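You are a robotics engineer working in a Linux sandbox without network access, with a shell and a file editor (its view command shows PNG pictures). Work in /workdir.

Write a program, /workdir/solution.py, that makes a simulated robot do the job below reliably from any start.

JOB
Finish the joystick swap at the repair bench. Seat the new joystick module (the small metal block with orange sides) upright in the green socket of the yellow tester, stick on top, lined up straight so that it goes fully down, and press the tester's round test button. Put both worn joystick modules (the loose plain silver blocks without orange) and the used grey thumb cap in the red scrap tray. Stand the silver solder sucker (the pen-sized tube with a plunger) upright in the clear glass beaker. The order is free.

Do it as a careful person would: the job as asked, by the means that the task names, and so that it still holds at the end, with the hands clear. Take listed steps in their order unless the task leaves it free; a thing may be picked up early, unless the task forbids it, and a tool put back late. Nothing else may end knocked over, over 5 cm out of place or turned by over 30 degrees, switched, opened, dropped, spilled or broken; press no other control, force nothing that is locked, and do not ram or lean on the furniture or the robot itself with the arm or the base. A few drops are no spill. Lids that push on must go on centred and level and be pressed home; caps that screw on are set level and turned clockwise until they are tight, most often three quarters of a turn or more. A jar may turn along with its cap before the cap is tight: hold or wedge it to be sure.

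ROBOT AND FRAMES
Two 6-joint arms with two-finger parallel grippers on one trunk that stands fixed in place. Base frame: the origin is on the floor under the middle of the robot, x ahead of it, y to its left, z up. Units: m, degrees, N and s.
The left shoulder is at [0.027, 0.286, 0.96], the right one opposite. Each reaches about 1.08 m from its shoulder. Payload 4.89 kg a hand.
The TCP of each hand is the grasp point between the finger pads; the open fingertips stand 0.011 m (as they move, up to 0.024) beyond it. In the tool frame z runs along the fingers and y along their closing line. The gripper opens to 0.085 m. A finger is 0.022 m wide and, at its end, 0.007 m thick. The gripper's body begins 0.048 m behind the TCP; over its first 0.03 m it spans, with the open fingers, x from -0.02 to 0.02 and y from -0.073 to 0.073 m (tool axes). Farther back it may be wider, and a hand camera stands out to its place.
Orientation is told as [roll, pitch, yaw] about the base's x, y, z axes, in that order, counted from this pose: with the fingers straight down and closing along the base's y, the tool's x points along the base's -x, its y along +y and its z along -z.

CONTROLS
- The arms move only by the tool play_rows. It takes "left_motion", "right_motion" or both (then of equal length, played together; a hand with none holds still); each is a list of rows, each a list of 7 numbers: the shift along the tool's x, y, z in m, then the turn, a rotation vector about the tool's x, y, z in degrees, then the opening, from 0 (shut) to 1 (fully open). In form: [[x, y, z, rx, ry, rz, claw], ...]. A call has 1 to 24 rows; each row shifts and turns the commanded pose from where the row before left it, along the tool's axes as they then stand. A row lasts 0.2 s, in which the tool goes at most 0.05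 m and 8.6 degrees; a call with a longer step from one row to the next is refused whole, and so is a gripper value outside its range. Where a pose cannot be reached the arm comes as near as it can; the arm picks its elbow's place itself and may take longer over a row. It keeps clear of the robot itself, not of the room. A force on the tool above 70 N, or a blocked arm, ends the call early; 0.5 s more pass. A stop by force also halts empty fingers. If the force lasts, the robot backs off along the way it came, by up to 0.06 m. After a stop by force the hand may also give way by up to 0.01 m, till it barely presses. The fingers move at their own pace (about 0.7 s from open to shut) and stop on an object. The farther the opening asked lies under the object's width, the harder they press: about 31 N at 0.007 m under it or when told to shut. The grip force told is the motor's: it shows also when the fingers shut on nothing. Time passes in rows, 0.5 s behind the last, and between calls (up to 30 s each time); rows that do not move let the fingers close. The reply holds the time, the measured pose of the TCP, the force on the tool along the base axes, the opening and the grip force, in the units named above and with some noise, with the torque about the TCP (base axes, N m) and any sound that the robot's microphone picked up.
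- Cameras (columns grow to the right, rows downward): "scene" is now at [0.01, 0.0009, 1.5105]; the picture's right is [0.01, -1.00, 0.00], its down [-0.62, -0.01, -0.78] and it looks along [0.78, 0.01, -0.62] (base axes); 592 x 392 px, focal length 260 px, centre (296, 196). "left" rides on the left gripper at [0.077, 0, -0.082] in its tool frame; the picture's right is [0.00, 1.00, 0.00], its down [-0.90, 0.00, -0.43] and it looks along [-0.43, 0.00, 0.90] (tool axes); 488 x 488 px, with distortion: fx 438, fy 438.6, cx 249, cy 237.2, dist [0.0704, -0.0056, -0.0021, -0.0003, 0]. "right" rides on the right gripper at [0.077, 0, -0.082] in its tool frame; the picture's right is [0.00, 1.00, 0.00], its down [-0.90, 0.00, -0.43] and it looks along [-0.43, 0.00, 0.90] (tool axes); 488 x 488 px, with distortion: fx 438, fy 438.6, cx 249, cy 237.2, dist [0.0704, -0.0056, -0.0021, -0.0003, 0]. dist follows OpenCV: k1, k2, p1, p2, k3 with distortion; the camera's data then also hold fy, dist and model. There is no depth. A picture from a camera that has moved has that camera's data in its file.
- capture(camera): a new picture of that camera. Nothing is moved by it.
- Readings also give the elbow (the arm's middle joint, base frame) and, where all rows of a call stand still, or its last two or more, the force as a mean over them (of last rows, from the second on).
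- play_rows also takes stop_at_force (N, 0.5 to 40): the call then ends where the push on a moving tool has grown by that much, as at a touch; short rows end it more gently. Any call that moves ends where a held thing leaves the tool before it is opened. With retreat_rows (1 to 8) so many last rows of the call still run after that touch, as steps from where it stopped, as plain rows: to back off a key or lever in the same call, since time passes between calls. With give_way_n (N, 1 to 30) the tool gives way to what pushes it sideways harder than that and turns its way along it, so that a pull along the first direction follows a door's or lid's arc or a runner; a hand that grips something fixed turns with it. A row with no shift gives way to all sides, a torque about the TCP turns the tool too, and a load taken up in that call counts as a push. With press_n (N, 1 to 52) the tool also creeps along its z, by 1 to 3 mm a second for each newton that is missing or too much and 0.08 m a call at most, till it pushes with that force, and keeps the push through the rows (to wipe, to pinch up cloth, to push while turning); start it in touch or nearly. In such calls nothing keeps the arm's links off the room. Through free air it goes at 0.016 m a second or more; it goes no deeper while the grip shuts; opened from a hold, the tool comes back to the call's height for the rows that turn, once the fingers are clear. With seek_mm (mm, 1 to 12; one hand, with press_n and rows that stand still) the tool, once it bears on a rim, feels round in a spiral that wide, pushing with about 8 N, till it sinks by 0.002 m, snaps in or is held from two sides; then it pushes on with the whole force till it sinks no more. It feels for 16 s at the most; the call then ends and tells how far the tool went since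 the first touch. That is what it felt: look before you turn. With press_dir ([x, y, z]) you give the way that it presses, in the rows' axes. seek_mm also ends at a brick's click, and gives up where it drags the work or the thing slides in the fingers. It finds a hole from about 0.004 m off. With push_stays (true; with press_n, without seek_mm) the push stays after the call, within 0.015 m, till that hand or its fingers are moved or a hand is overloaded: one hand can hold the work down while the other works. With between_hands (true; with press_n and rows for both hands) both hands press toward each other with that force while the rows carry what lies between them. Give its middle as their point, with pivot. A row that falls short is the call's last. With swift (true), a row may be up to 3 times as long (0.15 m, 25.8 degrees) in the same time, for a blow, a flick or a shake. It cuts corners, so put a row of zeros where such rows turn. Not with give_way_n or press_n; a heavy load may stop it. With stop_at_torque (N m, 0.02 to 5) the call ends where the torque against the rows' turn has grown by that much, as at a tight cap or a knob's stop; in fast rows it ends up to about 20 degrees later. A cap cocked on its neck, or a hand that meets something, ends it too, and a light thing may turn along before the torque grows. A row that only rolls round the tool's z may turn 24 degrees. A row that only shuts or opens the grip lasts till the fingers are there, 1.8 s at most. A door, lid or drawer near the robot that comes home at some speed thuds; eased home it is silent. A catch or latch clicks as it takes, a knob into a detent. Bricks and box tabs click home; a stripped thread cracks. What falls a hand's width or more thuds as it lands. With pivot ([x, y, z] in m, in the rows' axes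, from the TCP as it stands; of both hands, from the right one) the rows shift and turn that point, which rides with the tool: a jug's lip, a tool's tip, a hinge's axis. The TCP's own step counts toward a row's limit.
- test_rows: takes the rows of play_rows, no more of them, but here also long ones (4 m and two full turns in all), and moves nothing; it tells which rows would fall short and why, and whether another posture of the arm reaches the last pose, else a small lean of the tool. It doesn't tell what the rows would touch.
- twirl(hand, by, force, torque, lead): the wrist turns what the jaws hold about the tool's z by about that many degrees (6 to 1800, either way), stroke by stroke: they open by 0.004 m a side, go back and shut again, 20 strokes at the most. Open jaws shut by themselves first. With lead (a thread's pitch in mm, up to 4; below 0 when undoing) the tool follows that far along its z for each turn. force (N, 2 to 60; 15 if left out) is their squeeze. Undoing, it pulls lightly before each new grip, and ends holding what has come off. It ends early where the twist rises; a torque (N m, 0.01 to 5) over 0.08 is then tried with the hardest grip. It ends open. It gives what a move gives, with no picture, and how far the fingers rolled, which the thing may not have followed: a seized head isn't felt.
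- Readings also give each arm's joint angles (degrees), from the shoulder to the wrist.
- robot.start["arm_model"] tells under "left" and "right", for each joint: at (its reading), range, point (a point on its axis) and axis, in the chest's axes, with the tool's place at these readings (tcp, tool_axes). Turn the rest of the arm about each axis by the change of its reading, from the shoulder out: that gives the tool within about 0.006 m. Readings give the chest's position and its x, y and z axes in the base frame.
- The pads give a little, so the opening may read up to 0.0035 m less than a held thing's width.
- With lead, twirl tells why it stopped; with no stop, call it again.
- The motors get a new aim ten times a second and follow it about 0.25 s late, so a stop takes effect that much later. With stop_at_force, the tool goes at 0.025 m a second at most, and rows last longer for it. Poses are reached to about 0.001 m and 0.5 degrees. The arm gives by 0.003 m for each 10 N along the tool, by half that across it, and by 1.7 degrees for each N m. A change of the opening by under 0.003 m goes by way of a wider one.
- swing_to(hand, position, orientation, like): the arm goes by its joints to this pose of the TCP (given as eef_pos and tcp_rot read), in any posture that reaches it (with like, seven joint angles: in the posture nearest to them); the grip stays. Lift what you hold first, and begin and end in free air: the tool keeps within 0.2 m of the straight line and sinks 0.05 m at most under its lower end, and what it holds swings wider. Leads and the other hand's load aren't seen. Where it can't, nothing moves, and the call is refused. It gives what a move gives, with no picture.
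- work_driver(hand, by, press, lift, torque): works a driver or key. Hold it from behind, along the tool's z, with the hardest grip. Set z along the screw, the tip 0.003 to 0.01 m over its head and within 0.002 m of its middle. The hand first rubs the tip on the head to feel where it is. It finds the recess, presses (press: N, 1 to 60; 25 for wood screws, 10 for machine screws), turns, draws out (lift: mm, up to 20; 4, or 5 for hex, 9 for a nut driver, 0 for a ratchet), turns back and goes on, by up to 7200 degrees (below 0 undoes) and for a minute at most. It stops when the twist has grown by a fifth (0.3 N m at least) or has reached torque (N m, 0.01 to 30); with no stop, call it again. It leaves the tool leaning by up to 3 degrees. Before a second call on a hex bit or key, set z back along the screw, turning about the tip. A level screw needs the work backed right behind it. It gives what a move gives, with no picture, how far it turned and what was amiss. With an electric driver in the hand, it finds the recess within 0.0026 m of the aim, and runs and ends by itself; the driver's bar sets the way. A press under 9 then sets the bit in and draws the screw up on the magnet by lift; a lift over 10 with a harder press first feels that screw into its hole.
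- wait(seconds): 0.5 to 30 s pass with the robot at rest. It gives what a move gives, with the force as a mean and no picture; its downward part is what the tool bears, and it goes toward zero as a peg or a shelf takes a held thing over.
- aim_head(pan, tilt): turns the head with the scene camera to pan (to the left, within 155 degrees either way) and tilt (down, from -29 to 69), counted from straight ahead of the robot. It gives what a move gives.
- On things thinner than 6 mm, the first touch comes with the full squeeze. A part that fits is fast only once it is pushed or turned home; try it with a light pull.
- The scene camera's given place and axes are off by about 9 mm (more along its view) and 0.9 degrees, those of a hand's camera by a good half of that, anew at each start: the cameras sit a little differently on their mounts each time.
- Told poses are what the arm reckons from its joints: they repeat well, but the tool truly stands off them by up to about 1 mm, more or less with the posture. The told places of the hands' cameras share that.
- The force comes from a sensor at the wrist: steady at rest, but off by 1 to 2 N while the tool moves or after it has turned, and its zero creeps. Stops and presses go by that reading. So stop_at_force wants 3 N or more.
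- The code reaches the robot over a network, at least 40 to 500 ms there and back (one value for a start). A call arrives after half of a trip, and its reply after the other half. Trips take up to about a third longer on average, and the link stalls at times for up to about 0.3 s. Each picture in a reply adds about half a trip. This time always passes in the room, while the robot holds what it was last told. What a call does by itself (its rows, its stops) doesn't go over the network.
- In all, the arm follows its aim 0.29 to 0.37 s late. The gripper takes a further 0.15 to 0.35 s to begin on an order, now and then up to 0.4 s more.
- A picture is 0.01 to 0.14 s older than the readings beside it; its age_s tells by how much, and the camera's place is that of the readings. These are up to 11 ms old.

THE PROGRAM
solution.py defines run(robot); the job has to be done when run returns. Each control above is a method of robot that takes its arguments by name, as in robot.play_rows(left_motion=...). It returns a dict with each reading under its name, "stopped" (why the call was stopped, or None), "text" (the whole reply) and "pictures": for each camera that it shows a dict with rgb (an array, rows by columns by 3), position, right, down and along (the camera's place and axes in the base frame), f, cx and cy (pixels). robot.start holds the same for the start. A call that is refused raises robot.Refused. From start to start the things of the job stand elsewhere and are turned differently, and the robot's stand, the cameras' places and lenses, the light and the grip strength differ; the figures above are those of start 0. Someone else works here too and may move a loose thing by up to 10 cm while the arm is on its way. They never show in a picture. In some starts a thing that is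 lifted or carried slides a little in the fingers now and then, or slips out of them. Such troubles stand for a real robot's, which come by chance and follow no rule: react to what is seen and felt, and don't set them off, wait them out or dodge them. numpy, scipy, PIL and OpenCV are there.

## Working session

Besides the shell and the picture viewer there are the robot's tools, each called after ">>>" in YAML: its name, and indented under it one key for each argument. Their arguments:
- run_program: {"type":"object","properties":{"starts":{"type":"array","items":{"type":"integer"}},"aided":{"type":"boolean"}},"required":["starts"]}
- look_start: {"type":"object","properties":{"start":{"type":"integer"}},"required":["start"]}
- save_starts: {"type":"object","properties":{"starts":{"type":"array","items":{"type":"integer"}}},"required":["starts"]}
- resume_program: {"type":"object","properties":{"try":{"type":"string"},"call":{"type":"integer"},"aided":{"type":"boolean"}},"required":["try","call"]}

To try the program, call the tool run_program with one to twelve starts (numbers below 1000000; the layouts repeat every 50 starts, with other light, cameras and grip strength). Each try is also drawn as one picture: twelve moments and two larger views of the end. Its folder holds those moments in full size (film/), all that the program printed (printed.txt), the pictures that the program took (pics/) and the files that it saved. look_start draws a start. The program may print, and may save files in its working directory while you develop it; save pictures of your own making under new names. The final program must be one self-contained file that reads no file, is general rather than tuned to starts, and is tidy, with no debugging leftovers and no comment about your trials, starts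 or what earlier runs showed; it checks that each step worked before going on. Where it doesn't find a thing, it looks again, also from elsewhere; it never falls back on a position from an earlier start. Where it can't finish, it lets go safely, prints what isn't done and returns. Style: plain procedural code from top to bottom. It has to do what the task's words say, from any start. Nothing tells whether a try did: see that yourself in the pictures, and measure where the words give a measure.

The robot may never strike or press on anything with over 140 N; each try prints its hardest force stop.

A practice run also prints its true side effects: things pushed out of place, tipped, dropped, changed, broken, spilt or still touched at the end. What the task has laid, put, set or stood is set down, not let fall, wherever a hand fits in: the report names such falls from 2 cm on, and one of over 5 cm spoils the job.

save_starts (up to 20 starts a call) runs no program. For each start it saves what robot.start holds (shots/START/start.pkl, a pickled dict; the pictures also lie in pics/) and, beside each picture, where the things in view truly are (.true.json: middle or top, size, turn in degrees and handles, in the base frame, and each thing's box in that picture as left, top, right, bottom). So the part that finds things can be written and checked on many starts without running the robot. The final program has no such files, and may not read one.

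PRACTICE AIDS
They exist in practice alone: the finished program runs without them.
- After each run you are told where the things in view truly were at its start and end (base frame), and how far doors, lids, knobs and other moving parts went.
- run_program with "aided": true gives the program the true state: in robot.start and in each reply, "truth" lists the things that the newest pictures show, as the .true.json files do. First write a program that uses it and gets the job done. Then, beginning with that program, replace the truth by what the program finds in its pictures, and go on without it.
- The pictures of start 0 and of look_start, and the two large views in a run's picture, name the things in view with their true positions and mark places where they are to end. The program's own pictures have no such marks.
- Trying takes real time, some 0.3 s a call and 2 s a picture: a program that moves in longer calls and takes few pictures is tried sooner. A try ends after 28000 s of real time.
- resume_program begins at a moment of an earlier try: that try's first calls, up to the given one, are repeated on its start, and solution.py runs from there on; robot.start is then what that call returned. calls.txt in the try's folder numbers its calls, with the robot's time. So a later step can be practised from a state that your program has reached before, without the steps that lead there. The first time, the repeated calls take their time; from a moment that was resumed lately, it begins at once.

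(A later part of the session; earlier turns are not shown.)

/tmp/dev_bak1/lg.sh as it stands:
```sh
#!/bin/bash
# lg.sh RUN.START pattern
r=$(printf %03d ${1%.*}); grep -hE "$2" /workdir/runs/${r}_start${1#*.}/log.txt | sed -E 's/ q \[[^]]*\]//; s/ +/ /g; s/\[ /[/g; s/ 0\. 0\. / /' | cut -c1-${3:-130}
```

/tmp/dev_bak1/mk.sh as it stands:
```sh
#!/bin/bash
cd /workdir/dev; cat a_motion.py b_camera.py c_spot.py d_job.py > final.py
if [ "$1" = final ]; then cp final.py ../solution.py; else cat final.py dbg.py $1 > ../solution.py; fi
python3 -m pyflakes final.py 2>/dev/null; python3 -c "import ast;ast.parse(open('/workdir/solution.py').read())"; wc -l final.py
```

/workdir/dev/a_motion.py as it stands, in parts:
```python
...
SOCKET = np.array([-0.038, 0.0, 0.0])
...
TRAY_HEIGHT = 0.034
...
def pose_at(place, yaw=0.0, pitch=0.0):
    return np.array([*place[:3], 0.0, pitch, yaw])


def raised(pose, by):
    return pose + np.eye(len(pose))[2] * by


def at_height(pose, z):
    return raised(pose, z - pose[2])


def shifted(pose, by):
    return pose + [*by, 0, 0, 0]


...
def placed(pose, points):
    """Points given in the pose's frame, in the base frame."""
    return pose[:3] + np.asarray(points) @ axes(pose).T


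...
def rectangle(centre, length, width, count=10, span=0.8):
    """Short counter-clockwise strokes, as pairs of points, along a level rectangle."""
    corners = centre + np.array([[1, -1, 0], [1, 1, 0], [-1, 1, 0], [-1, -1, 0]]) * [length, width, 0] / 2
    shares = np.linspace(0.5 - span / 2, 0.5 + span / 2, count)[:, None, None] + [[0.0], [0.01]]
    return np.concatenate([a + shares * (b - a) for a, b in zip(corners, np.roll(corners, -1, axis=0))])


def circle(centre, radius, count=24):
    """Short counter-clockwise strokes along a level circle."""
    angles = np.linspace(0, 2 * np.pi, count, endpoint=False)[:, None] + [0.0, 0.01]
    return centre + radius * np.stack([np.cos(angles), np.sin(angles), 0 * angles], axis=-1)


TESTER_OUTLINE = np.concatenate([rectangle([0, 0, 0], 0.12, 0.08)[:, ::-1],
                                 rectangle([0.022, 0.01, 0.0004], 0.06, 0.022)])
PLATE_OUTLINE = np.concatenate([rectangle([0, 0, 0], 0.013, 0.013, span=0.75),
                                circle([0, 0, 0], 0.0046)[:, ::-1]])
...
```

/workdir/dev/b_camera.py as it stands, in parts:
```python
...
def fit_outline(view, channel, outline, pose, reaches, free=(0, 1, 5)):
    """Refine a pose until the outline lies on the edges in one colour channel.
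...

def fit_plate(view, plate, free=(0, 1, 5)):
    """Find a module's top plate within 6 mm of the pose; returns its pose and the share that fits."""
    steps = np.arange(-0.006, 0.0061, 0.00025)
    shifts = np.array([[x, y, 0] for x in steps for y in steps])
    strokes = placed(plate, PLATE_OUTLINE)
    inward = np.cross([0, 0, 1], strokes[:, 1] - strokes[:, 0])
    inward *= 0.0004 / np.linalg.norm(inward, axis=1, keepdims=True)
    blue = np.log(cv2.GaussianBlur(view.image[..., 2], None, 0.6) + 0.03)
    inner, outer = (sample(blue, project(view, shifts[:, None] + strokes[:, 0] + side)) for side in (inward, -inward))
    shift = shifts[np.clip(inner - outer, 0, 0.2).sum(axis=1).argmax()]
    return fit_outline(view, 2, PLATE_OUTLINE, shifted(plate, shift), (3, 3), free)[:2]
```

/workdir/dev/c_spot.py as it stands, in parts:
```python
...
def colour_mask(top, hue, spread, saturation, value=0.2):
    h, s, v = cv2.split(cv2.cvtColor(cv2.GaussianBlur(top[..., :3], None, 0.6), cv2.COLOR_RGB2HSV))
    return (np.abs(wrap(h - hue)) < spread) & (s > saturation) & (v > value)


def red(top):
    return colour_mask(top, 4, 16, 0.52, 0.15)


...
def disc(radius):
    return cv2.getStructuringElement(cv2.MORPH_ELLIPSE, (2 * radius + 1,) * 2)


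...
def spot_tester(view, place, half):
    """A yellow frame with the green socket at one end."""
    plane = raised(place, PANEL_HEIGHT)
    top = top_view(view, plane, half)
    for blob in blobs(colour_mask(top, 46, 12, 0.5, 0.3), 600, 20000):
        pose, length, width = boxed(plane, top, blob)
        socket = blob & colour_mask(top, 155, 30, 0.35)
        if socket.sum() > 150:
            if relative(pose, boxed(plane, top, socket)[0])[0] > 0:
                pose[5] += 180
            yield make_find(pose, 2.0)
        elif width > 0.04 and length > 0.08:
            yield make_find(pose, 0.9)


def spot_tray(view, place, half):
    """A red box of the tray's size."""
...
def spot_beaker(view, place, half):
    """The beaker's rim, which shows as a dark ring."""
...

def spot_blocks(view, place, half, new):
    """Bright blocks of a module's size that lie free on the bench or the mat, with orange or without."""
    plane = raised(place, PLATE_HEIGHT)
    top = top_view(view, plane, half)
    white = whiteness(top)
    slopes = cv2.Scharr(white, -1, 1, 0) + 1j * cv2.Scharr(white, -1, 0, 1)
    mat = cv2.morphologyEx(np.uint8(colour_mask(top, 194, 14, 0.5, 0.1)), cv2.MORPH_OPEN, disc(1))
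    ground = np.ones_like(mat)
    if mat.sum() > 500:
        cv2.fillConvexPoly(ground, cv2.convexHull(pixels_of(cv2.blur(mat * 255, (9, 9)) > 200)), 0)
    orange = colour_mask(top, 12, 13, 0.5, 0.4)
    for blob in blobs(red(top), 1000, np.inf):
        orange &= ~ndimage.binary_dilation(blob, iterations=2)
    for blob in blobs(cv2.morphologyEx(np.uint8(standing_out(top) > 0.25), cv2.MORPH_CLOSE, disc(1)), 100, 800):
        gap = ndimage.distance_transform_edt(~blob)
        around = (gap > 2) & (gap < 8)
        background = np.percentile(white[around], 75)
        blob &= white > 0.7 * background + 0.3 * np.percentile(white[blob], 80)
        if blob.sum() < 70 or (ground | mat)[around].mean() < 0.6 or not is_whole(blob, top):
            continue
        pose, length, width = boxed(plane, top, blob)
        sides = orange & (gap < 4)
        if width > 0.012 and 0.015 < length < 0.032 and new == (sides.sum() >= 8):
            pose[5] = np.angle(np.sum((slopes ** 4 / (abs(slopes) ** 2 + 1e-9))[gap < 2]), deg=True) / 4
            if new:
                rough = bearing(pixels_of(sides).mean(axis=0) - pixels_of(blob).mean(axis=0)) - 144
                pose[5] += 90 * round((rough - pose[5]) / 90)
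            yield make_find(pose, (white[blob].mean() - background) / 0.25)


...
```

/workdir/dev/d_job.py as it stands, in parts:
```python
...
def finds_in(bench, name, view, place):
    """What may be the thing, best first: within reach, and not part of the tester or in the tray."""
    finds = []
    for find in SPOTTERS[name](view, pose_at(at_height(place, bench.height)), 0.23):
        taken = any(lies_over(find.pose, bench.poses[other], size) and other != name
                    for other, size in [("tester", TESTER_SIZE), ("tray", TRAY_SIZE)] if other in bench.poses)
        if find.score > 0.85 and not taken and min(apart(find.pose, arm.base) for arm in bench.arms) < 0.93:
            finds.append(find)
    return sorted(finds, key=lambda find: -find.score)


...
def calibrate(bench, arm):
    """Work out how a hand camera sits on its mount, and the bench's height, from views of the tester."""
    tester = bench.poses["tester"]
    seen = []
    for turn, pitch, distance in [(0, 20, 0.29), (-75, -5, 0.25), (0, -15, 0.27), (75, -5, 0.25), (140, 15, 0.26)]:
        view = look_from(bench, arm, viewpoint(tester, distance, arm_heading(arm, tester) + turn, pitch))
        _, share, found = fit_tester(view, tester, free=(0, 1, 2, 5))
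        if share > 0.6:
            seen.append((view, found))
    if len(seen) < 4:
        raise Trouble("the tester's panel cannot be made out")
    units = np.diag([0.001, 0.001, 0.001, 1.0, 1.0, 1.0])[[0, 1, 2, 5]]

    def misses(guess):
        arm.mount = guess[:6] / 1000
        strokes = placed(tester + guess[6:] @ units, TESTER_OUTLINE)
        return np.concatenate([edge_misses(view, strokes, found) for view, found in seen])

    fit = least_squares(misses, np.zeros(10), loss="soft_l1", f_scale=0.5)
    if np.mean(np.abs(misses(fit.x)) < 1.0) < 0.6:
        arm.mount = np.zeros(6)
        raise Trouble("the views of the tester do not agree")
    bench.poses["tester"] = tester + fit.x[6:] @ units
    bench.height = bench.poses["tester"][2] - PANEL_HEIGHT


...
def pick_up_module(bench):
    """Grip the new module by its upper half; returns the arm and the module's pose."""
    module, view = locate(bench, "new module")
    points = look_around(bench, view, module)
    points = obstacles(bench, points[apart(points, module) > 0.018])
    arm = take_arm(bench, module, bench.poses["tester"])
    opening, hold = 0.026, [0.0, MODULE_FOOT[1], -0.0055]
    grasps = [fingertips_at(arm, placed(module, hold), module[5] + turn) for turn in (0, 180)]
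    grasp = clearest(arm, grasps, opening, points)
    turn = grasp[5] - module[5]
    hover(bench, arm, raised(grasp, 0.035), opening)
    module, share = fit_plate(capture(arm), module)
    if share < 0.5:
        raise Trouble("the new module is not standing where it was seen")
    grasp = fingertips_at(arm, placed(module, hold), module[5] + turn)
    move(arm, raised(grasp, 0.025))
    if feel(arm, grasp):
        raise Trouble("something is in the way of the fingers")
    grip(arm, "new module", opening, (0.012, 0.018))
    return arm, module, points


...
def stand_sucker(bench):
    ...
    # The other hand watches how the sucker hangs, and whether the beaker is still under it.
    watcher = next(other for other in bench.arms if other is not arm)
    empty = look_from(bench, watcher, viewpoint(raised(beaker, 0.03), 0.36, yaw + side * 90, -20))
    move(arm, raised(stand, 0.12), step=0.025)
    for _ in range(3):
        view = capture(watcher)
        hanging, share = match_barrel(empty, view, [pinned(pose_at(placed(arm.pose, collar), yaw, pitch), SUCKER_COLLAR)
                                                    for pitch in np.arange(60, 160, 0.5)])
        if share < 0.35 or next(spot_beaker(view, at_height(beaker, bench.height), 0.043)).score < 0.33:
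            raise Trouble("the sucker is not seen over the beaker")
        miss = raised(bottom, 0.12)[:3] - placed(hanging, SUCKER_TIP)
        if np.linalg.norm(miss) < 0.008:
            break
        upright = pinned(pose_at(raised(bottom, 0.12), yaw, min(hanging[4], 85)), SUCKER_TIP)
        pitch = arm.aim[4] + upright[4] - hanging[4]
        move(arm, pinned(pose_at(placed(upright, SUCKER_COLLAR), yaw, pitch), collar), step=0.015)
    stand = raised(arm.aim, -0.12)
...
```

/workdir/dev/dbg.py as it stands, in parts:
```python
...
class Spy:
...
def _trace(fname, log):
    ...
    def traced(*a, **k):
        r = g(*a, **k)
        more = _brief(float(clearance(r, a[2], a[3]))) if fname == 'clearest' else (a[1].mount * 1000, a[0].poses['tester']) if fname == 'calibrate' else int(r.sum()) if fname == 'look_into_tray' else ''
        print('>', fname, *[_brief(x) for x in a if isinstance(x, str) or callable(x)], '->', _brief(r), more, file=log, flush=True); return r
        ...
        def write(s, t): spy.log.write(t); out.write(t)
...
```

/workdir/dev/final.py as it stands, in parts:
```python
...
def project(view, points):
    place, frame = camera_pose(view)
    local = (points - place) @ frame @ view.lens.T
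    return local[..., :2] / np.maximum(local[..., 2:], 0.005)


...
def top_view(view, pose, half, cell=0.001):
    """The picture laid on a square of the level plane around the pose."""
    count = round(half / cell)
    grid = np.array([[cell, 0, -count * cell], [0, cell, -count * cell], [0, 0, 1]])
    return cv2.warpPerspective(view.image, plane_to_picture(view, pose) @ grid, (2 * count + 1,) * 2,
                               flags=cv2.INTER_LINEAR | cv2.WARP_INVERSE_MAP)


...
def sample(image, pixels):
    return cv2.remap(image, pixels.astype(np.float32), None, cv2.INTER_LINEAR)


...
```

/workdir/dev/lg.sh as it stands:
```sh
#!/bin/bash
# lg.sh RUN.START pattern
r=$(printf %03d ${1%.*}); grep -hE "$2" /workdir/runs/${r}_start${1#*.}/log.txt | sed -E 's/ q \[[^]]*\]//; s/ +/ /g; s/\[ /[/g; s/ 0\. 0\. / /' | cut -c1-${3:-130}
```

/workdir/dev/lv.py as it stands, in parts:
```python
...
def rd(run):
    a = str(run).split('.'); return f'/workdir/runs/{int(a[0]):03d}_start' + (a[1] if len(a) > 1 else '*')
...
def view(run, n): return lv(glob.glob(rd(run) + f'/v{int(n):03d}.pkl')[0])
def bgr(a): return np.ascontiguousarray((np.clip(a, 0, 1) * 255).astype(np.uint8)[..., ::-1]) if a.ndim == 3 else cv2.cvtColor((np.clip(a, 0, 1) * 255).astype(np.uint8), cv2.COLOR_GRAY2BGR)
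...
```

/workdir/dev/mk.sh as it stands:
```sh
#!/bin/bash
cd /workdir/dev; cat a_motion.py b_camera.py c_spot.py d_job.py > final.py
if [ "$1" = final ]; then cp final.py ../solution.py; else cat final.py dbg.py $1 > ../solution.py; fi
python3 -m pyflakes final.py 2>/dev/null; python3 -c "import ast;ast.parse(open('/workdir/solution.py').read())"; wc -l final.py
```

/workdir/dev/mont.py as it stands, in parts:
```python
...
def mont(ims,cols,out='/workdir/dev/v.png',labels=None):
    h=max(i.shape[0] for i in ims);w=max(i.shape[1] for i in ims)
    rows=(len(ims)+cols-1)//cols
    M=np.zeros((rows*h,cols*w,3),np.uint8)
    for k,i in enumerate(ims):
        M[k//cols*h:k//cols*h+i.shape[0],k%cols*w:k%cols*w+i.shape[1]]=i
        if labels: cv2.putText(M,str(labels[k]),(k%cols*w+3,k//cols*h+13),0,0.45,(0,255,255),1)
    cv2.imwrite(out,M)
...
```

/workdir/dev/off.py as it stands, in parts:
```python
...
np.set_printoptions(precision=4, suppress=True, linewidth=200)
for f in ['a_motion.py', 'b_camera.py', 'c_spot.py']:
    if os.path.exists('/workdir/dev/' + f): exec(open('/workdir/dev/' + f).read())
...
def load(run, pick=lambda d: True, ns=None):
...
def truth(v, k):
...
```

```bash
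cd /workdir/dev; cat > t5.py <<'E'
from off import *
ims=[]
for s in (21,18,13,14,16,17,20):
    V=list(load('14.%d'%s,lambda d:'look_into_tray' in d['stack'] and 'survey' not in d['stack']))
    out=[]
    for v in V:
        t=truth(v,'tray')[0]; p=pose_at([t[0],t[1],0.85]); f=list(spot_tray(v,p,0.23))
        out.append([(round(x.score,2),*np.round((x.pose-t)[:2]*1000).astype(int).tolist()) for x in f])
    print(s,str(out).replace('np.float64',''))
    if s in(21,18,13):
      for v in V[:1]+V[-1:]:
        top=top_view(v,raised(p,TRAY_HEIGHT),0.09,0.0006); ims+=[bgr(top[...,:3]),bgr(red(top)*1.0)]
        h=cv2.cvtColor(top[...,:3].copy(),cv2.COLOR_RGB2HSV)[110:190,110:190].reshape(-1,3); print(np.percentile(h,[5,50],axis=0).round(2).tolist())
mont(ims,4)
E
python3 t5.py
```

```text
21 [[((1.78), 0, -1)], [((1.77), 0, -1)], [((1.77), 0, -1)], [((1.79), 0, -1)]]
[[7.04, 0.66, 0.64], [7.57, 0.72, 0.72]]
[[7.12, 0.26, 0.3], [8.1, 0.67, 0.54]]
18 [[((1.81), 1, -1)], [((1.86), 1, -1)], [((1.82), 1, -1)], [((1.82), 1, -1)]]
[[7.88, 0.6, 0.85], [9.05, 0.64, 0.96]]
[[8.33, 0.04, 0.45], [9.89, 0.59, 0.89]]
13 [[((1.77), 1, 2)], [((1.77), 0, 1)], [((1.83), 0, 1)], [((1.77), 1, 2)]]
[[7.08, 0.64, 0.65], [7.97, 0.7, 0.74]]
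[[7.09, 0.24, 0.4], [8.65, 0.65, 0.64]]
14 [[((1.81), 1, 0)], [((1.81), 1, 0)], [((1.81), 1, 0)], [((1.81), 1, 0)]]
16 [[((1.85), 1, 0)], [((1.87), 1, 0)], [((1.86), 1, 0)], [((1.87), 1, 0)]]
17 [[((1.86), 0, 0)], [((1.85), 0, 0)], [((1.86), 0, 0)], [((1.86), 0, 0)]]
20 [[((1.89), 1, -1)], [((1.89), 1, -1)], [((1.89), 1, -1)], [((1.88), 1, -1)]]
```

View /workdir/dev/v.png

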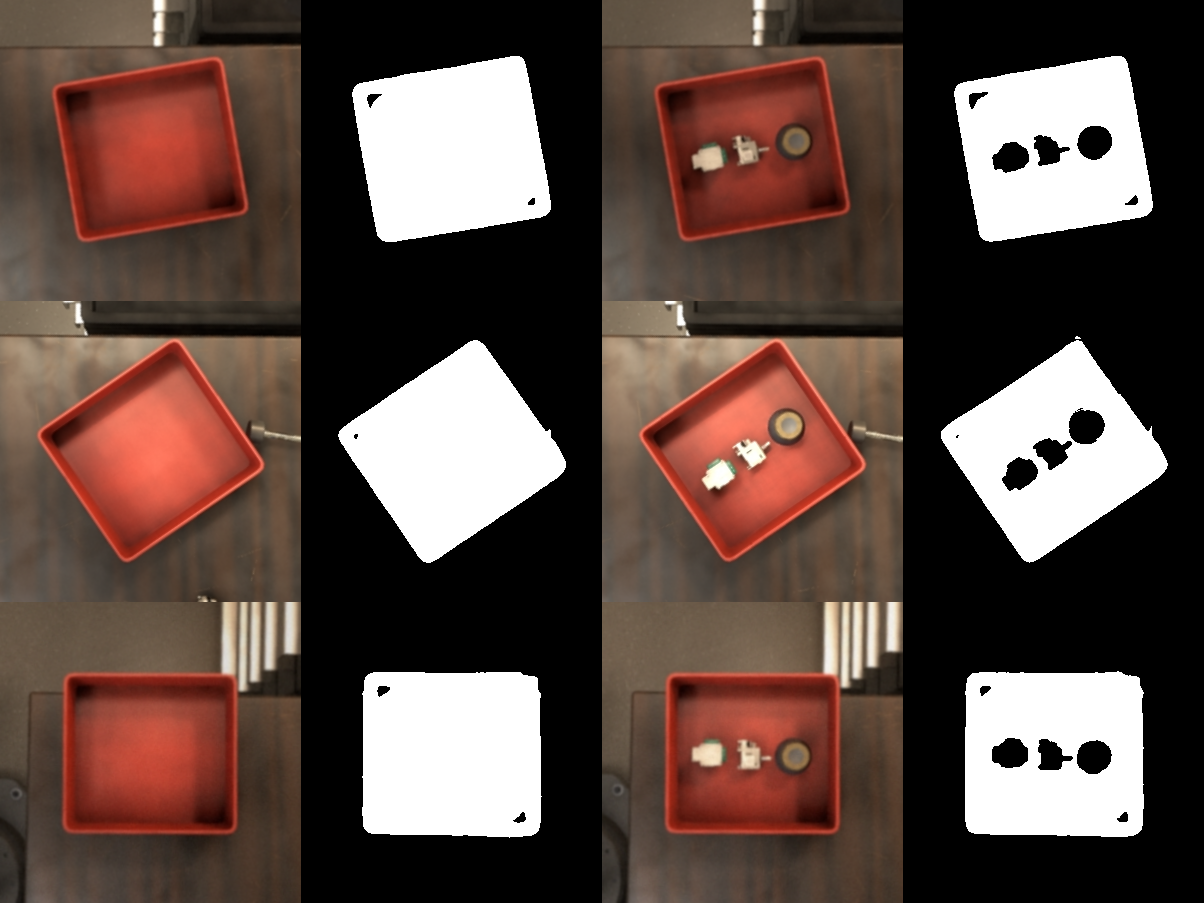

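```bash
cd /workdir/dev; ./lg.sh 14.21 'finds_in tester' 150 | head -22 | uniq -c; cat > t6.py <<'E'
from off import *
ims=[]
for s in (21,18,13,14,15,16,17,20):
    V=list(load('14.%d'%s,lambda d:'get_bearings' in d['stack'] and d['label']=='tester' or 'calibrate' in d['stack']))
    t=[truth(v,'tester') for v in V if truth(v,'tester')][0][0]; t[2]=0.8783
    o=[]
    for v in V[:2]+[V[-1],V[-6]]:
        c=sample(v.image,project(v,placed(t,rectangle([0,0,0],0.125,0.085)))); ok=c[...,3]>0.99
        g=sample(v.image,project(v,placed(t,rectangle(raised(SOCKET,0.003),0.026,0.026)))); ok2=g[...,3]>0.99
        H=lambda c,ok:np.median(cv2.cvtColor(c[...,:3].copy(),cv2.COLOR_RGB2HSV)[ok],axis=0) if ok.any() else np.zeros(3)
        o.append('%s Y %.0f %.2f %.2f G %.0f %.2f %.2f'%(v.arm.side[0],*H(c,ok),*H(g,ok2)))
    print(s,' | '.join(o))
    if s==21:
      for v in V[:2]:
        top=top_view(v,pose_at(t),0.15); ims+=[bgr(top[...,:3]),bgr(colour_mask(top,46,12,0.5,0.3)*1.0)]
mont(ims,4)
E
python3 t6.py
```

```text
      1 > finds_in tester -> (([0.515 0.173 0.8783 270. ] 2)) 
      1 > finds_in tester -> (([0.5245 0.1735 0.8783 270. ] 2)) 
      1 > finds_in tester -> () 
      1 > finds_in tester -> (([0.5115 0.141 0.8783 90. ] 0.9)) 
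      1 > finds_in tester -> () 
      1 > finds_in tester -> (([0.524 0.138 0.8783 180. ] 0.9)) 
      2 > finds_in tester -> () 
      1 > finds_in tester -> (([0.5205 0.1715 0.8783 270. ] 2)) 
      1 > finds_in tester -> (([0.5191 0.1696 0.8785 270. ] 2)) 
      1 > finds_in tester -> (([0.5193 0.1702 0.8785 270. ] 2)) 
      1 > finds_in tester -> (([0.5193 0.1696 0.8785 270. ] 2)) 
21 l Y 41 0.66 0.90 G 146 0.48 0.59 | l Y 40 0.71 0.81 G 145 0.45 0.51 | r Y 40 0.68 0.71 G 142 0.38 0.44 | l Y 40 0.72 0.76 G 146 0.43 0.50
18 l Y 40 0.57 0.59 G 145 0.43 0.57 | l Y 42 0.66 0.92 G 146 0.42 0.62 | r Y 42 0.65 0.96 G 146 0.40 0.62 | l Y 42 0.67 0.87 G 147 0.46 0.57
13 l Y 42 0.65 0.87 G 142 0.41 0.56 | l Y 40 0.70 0.95 G 136 0.33 0.64 | r Y 40 0.69 0.79 G 141 0.36 0.48 | l Y 41 0.70 0.87 G 145 0.43 0.54
14 l Y 41 0.73 0.75 G 142 0.46 0.49 | l Y 39 0.71 0.74 G 140 0.40 0.48 | r Y 39 0.75 0.75 G 134 0.32 0.45 | l Y 40 0.73 0.70 G 142 0.43 0.42
15 l Y 26 0.39 0.21 G 47 0.35 0.09 | l Y 31 0.64 0.22 G 61 0.36 0.08 | l Y 25 0.24 0.30 G 99 0.42 0.30 | l Y 24 0.29 0.18 G 32 0.24 0.09
16 l Y 43 0.74 0.53 G 150 0.47 0.33 | l Y 40 0.65 0.50 G 141 0.35 0.41 | r Y 42 0.69 0.67 G 152 0.36 0.43 | l Y 41 0.68 0.71 G 151 0.45 0.45
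17 l Y 45 0.63 0.81 G 149 0.49 0.58 | l Y 43 0.68 0.87 G 149 0.47 0.61 | r Y 42 0.64 0.89 G 149 0.40 0.56 | l Y 44 0.69 0.79 G 150 0.48 0.52
20 l Y 42 0.65 0.84 G 144 0.44 0.58 | l Y 42 0.69 0.89 G 137 0.32 0.64 | r Y 42 0.61 0.77 G 147 0.37 0.56 | l Y 41 0.73 0.82 G 146 0.44 0.52
```

View /workdir/dev/v.png

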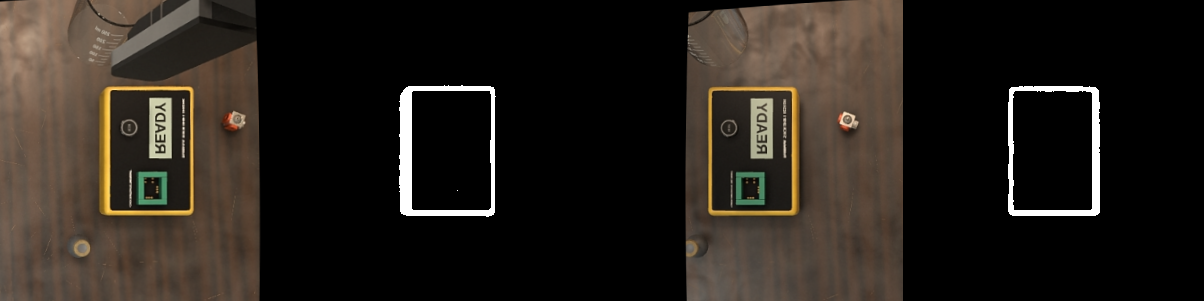

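```bash
cd /workdir/dev; ./lg.sh 14.21 'finds_in (tray|beaker)|survey|> locate' 75 | sed -E 's/^[0-9]+ //' | sed -n '9,60p' | uniq -c; cat > t7.py <<'E'
from off import *
V=list(load('14.21',lambda d:'survey' in d['stack']))[:8]
mont([cv2.resize(bgr(v.image[...,:3]),None,fx=.6,fy=.6,interpolation=cv2.INTER_AREA) for v in V],4)
E
python3 t7.py
```

```text
      1 > locate tester -> ([0.5205 0.1715 0.8783 270. ] .) 
      8 > finds_in beaker -> () 
      4 capture left ['look_from', 'survey', 'leads_to', 'locate', 'get_bearings
      1 capture right ['look_from', 'survey', 'leads_to', 'locate', 'get_bearing
      1 capture left ['look_from', 'survey', 'leads_to', 'locate', 'get_bearings
      2 capture right ['look_from', 'survey', 'leads_to', 'locate', 'get_bearing
      5 > finds_in beaker -> () 
      1 > finds_in beaker -> (([0.476 0.043 0.9442 0. ] 1.44)) 
      2 > finds_in beaker -> () 
      1 > finds_in beaker -> (([0.475 0.043 0.9442 0. ] 1.795)) 
      1 > locate beaker -> ([0.475 0.043 0.9442 0. ] .) 
      4 > finds_in tray -> () 
      1 > finds_in tray -> (([0.534 -0.1431 0.8842 169.8245] 0.9)) 
      1 > finds_in tray -> (([0.5454 -0.1136 0.8842 171.8699] 0.9)) 
      1 > finds_in tray -> (([0.5407 -0.145 0.8842 170.1342] 1.784)) 
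      1 > finds_in tray -> () 
      1 > finds_in tray -> (([0.5411 -0.1455 0.8842 170.3625] 1.787)) 
      1 > locate tray -> ([0.5411 -0.1455 0.8842 170.3625] .) 
      1 > locate tester -> ([0.5191 0.1696 0.8785 270. ] .) 
      1 > locate new module -> ([0.6166 0.1363 0.8642 22.568 ] .) 
      1 > locate tester -> ([0.5193 0.1702 0.8785 270. ] .) 
      1 > locate tester -> ([0.5193 0.1696 0.8785 270. ] .) 
      1 > locate thumb cap -> ([0.454 0.269 0.8692 0. ] .) 
      1 > finds_in tray -> (([0.5411 -0.1458 0.8842 169.992 ] 1.777)) 
      1 > locate tray -> ([0.5411 -0.1458 0.8842 169.992 ] .) 
      1 > locate worn module -> ([0.8616 -0.1011 0.8642 -25.9037] .) 
      1 > finds_in tray -> (([0.5409 -0.1459 0.8842 169.6952] 1.779)) 
      1 > locate tray -> ([0.5409 -0.1459 0.8842 169.6952] .) 
      1 > locate worn module -> ([0.667 -0.0334 0.8642 -0.3589] .) 
      1 > finds_in tray -> (([0.5411 -0.1457 0.8842 170.3112] 1.793)) 
      1 > locate tray -> ([0.5411 -0.1457 0.8842 170.3112] .) 
      1 > finds_in beaker -> (([0.475 0.043 0.9442 0. ] 1.794)) 
      1 > locate beaker -> ([0.475 0.043 0.9442 0. ] .) 
```

View /workdir/dev/v.png

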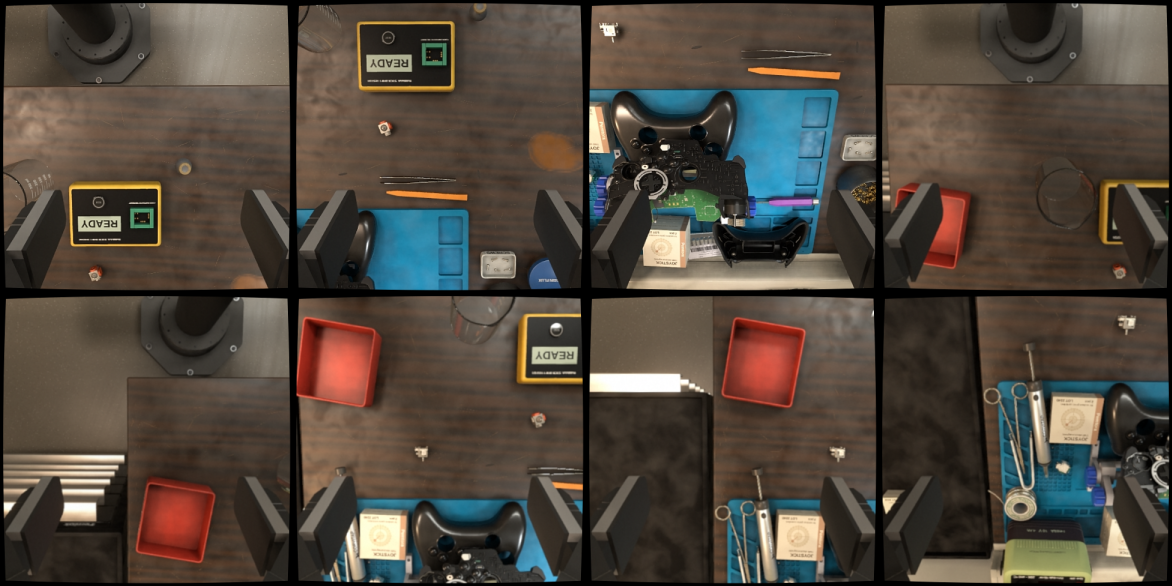

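```bash
cd /workdir/dev; cat > ed.py <<'E'
def sub(f,a,b):
    s=open(f).read(); assert s.count(a)==1,(f,s.count(a),a); open(f,'w').write(s.replace(a,b))
def func(f,name,new):
    import re
    s=open(f).read(); m=re.search(r'^def %s\(.*?(?=^\S|\Z)'%name,s,re.S|re.M); assert m,name
    open(f,'w').write(s[:m.start()]+(new.strip('\n')+'\n\n\n' if new else '')+s[m.end():])
E
python3 - <<'E'
from ed import *
f='b_camera.py'
func(f,'fit_tester','''
def search_outline(view, channel, outline, pose, span):
    """Shift a pose by up to the span, to where the outline is most plainly bright on its left."""
    steps = np.linspace(-span, span, 49)
    shifts = np.array([[x, y, 0] for x in steps for y in steps])
    strokes = placed(pose, outline)
    leftward = np.cross([0, 0, 1], strokes[:, 1] - strokes[:, 0])
    leftward *= span / 15 / np.linalg.norm(leftward, axis=1, keepdims=True)
    light = np.log(cv2.GaussianBlur(view.image[..., channel], None, 0.6) + 0.03)
    left, right = (sample(light, project(view, shifts[:, None] + strokes[:, 0] + side))
                   for side in (leftward, -leftward))
    return shifted(pose, shifts[np.clip(left - right, 0, 0.2).sum(axis=1).argmax()])


def fit_tester(view, tester, free=(0, 1, 5)):
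    return fit_outline(view, 1, TESTER_OUTLINE, tester, (18, 12, 6, 3), free)
''')
func(f,'fit_plate','''
def fit_plate(view, plate, free=(0, 1, 5)):
    """Find a module's top plate near the pose; returns its pose and the share that fits."""
    plate = search_outline(view, 2, PLATE_OUTLINE, plate, 0.006)
    return fit_outline(view, 2, PLATE_OUTLINE, plate, (3, 3), free)[:2]
''')
sub('d_job.py','''        _, share, found = fit_tester(view, tester, free=(0, 1, 2, 5))
''','''        rough = search_outline(view, 1, TESTER_OUTLINE, tester, 0.036)
        _, share, found = fit_tester(view, rough, free=(0, 1, 2, 5))
''')
sub('c_spot.py','colour_mask(top, 46, 12, 0.5, 0.3)','colour_mask(top, 45, 12, 0.5, 0.3)')
sub('c_spot.py','colour_mask(top, 155, 30, 0.35)','colour_mask(top, 145, 35, 0.25)')
sub('c_spot.py','def spot_blocks(','''def rim_shows(view, beaker):
    """Whether a dark line runs where the beaker's rim should be, also when it is seen at a slant."""
    light = np.log(cv2.GaussianBlur(view.image[..., :3].mean(axis=2), None, 0.8) + 0.05)
    lines = cv2.dilate(cv2.morphologyEx(light, cv2.MORPH_BLACKHAT, disc(4)), disc(2))
    return np.percentile(sample(lines, project(view, placed(beaker, circle([0, 0, 0], 0.0333, 60)))), 35) > 0.08


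def spot_blocks(''')
sub('d_job.py','next(spot_beaker(view, at_height(beaker, bench.height), 0.043)).score < 0.33','not rim_shows(view, beaker)')
E
cat > t8.py <<'E'
from off import *
V=list(load('14.15',lambda d:'calibrate' in d['stack']))[:5]
print([l for l in open(rd('14.15')+'/log.txt') if l.startswith('> locate')][0])
for dx,dy,dz,a in [(0,0,0,0),(-.01,.01,0,2),(.01,-.01,0.01,-3),(0,0,-0.02,0)]:
  t=np.array([0.47+dx,0.17+dy,0.8783+dz,0,0,-90+a])
  print([ (round(fit_tester(v,search_outline(v,1,TESTER_OUTLINE,t,0.036),(0,1,2,5))[1].item(),2)) for v in V])
print([(fit_tester(v,search_outline(v,1,TESTER_OUTLINE,t+[0,0,.02,0,0,0],0.036),(0,1,2,5))[0]-t-[0,0,.02,0,0,0])[[0,1,2,5]] for v in V])
v=list(load('14.21',lambda d:'survey' in d['stack']))[3]
f=next(spot_beaker(v,pose_at([0.475,0.043,0.85]),0.06)); print(f.pose,f.score,v.arm.mount)
v2=list(load('14.21',lambda d:'look_down' in d['stack'] and d['label']=='beaker'))[0]
mont([bgr(top_view(w,pose_at([0.475,0.043,0.944]),0.05,0.00025)[...,:3]*2) for w in (v,v2)],2)
E
python3 t8.py; for s in 13 14 16 17 18 20 21; do ./lg.sh 14.$s '> calibrate' 90; done
```

```text
> locate tester -> ([  0.461    0.1755   0.8783   0.       0.     270.    ] .) 

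[1.0, 1.0, 1.0, 1.0, 1.0]
[1.0, 1.0, 1.0, 1.0, 1.0]
[1.0, 1.0, 1.0, 1.0, 1.0]
[1.0, 1.0, 1.0, 1.0, 1.0]
[array([-0.0086,  0.0049, -0.0007,  0.0581]), array([ 0.0032,  0.0074, -0.0047, -0.1624]), array([-0.0059,  0.0045, -0.005 , -0.0923]), array([-0.0069, -0.0051, -0.0046, -0.063 ]), array([ 0.0021, -0.0093, -0.0014, -0.1164])]
[0.475 0.041 0.944 0.    0.    0.   ] 0.8061280846595764 [ 0.0012  0.0032 -0.0134  0.0031 -0.0066  0.0032]
> calibrate -> None (array([0.5052, -1.7292, -1.61 , -7.9564, -13.3184, -7.2772]), array([
> calibrate -> None (array([-1.7963, -0.7634, 0.8939, -6.558 , 12.8576, -15.5772]), array(
> calibrate -> None (array([-4.1411, 5.8199, 6.3213, 2.8044, 8.0951, -0.712 ]), array([0.5
> calibrate -> None (array([4.8971, -1.5771, -0.9894, 7.1992, 3.0206, 10.2058]), array([0.
> calibrate -> None (array([1.414 , 5.6151, -7.9328, -2.8238, -13.169 , 30.8444]), array([
> calibrate -> None (array([6.2065, 2.0657, -10.4264, -4.9359, -5.3341, 15.9377]), array([
> calibrate -> None (array([-2.7174, -2.9404, 12.6335, -1.7002, 1.9739, 1.4439]), array([0
> calibrate -> None (array([7.9741, -3.4455, -2.7822, 4.6869, -5.9276, 5.224 ]), array([0.
> calibrate -> None (array([0.0145, -1.2245, 1.9906, -1.9388, 6.4534, -1.5373]), array([0.
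> calibrate -> None (array([2.5013, -1.6165, -6.2036, -2.5149, -2.6066, -14.7032]), array(
> calibrate -> None (array([-3.7137, -2.4854, -3.0596, -8.267 , 8.289 , -10.0083]), array(
> calibrate -> None (array([-1.6701, 2.7562, 8.8361, -15.7972, -4.4124, 4.6619]), array([0
> calibrate -> None (array([-2.6501, 0.5342, -8.6699, 5.0429, 3.0788, 0.3701]), array([0.5
> calibrate -> None (array([1.1884, 3.1673, -13.384 , 3.0972, -6.5831, 3.1819]), array([0.
```

View /workdir/dev/v.png

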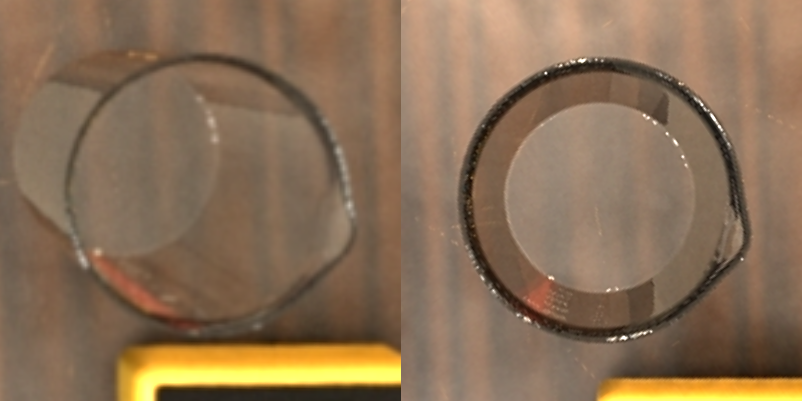

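```bash
cd /workdir/dev; sed -i 's/find.score > 0.85 and not taken/find.score > 0.75 and not taken/' d_job.py; ./mk.sh
```

```text
1018 final.py
```

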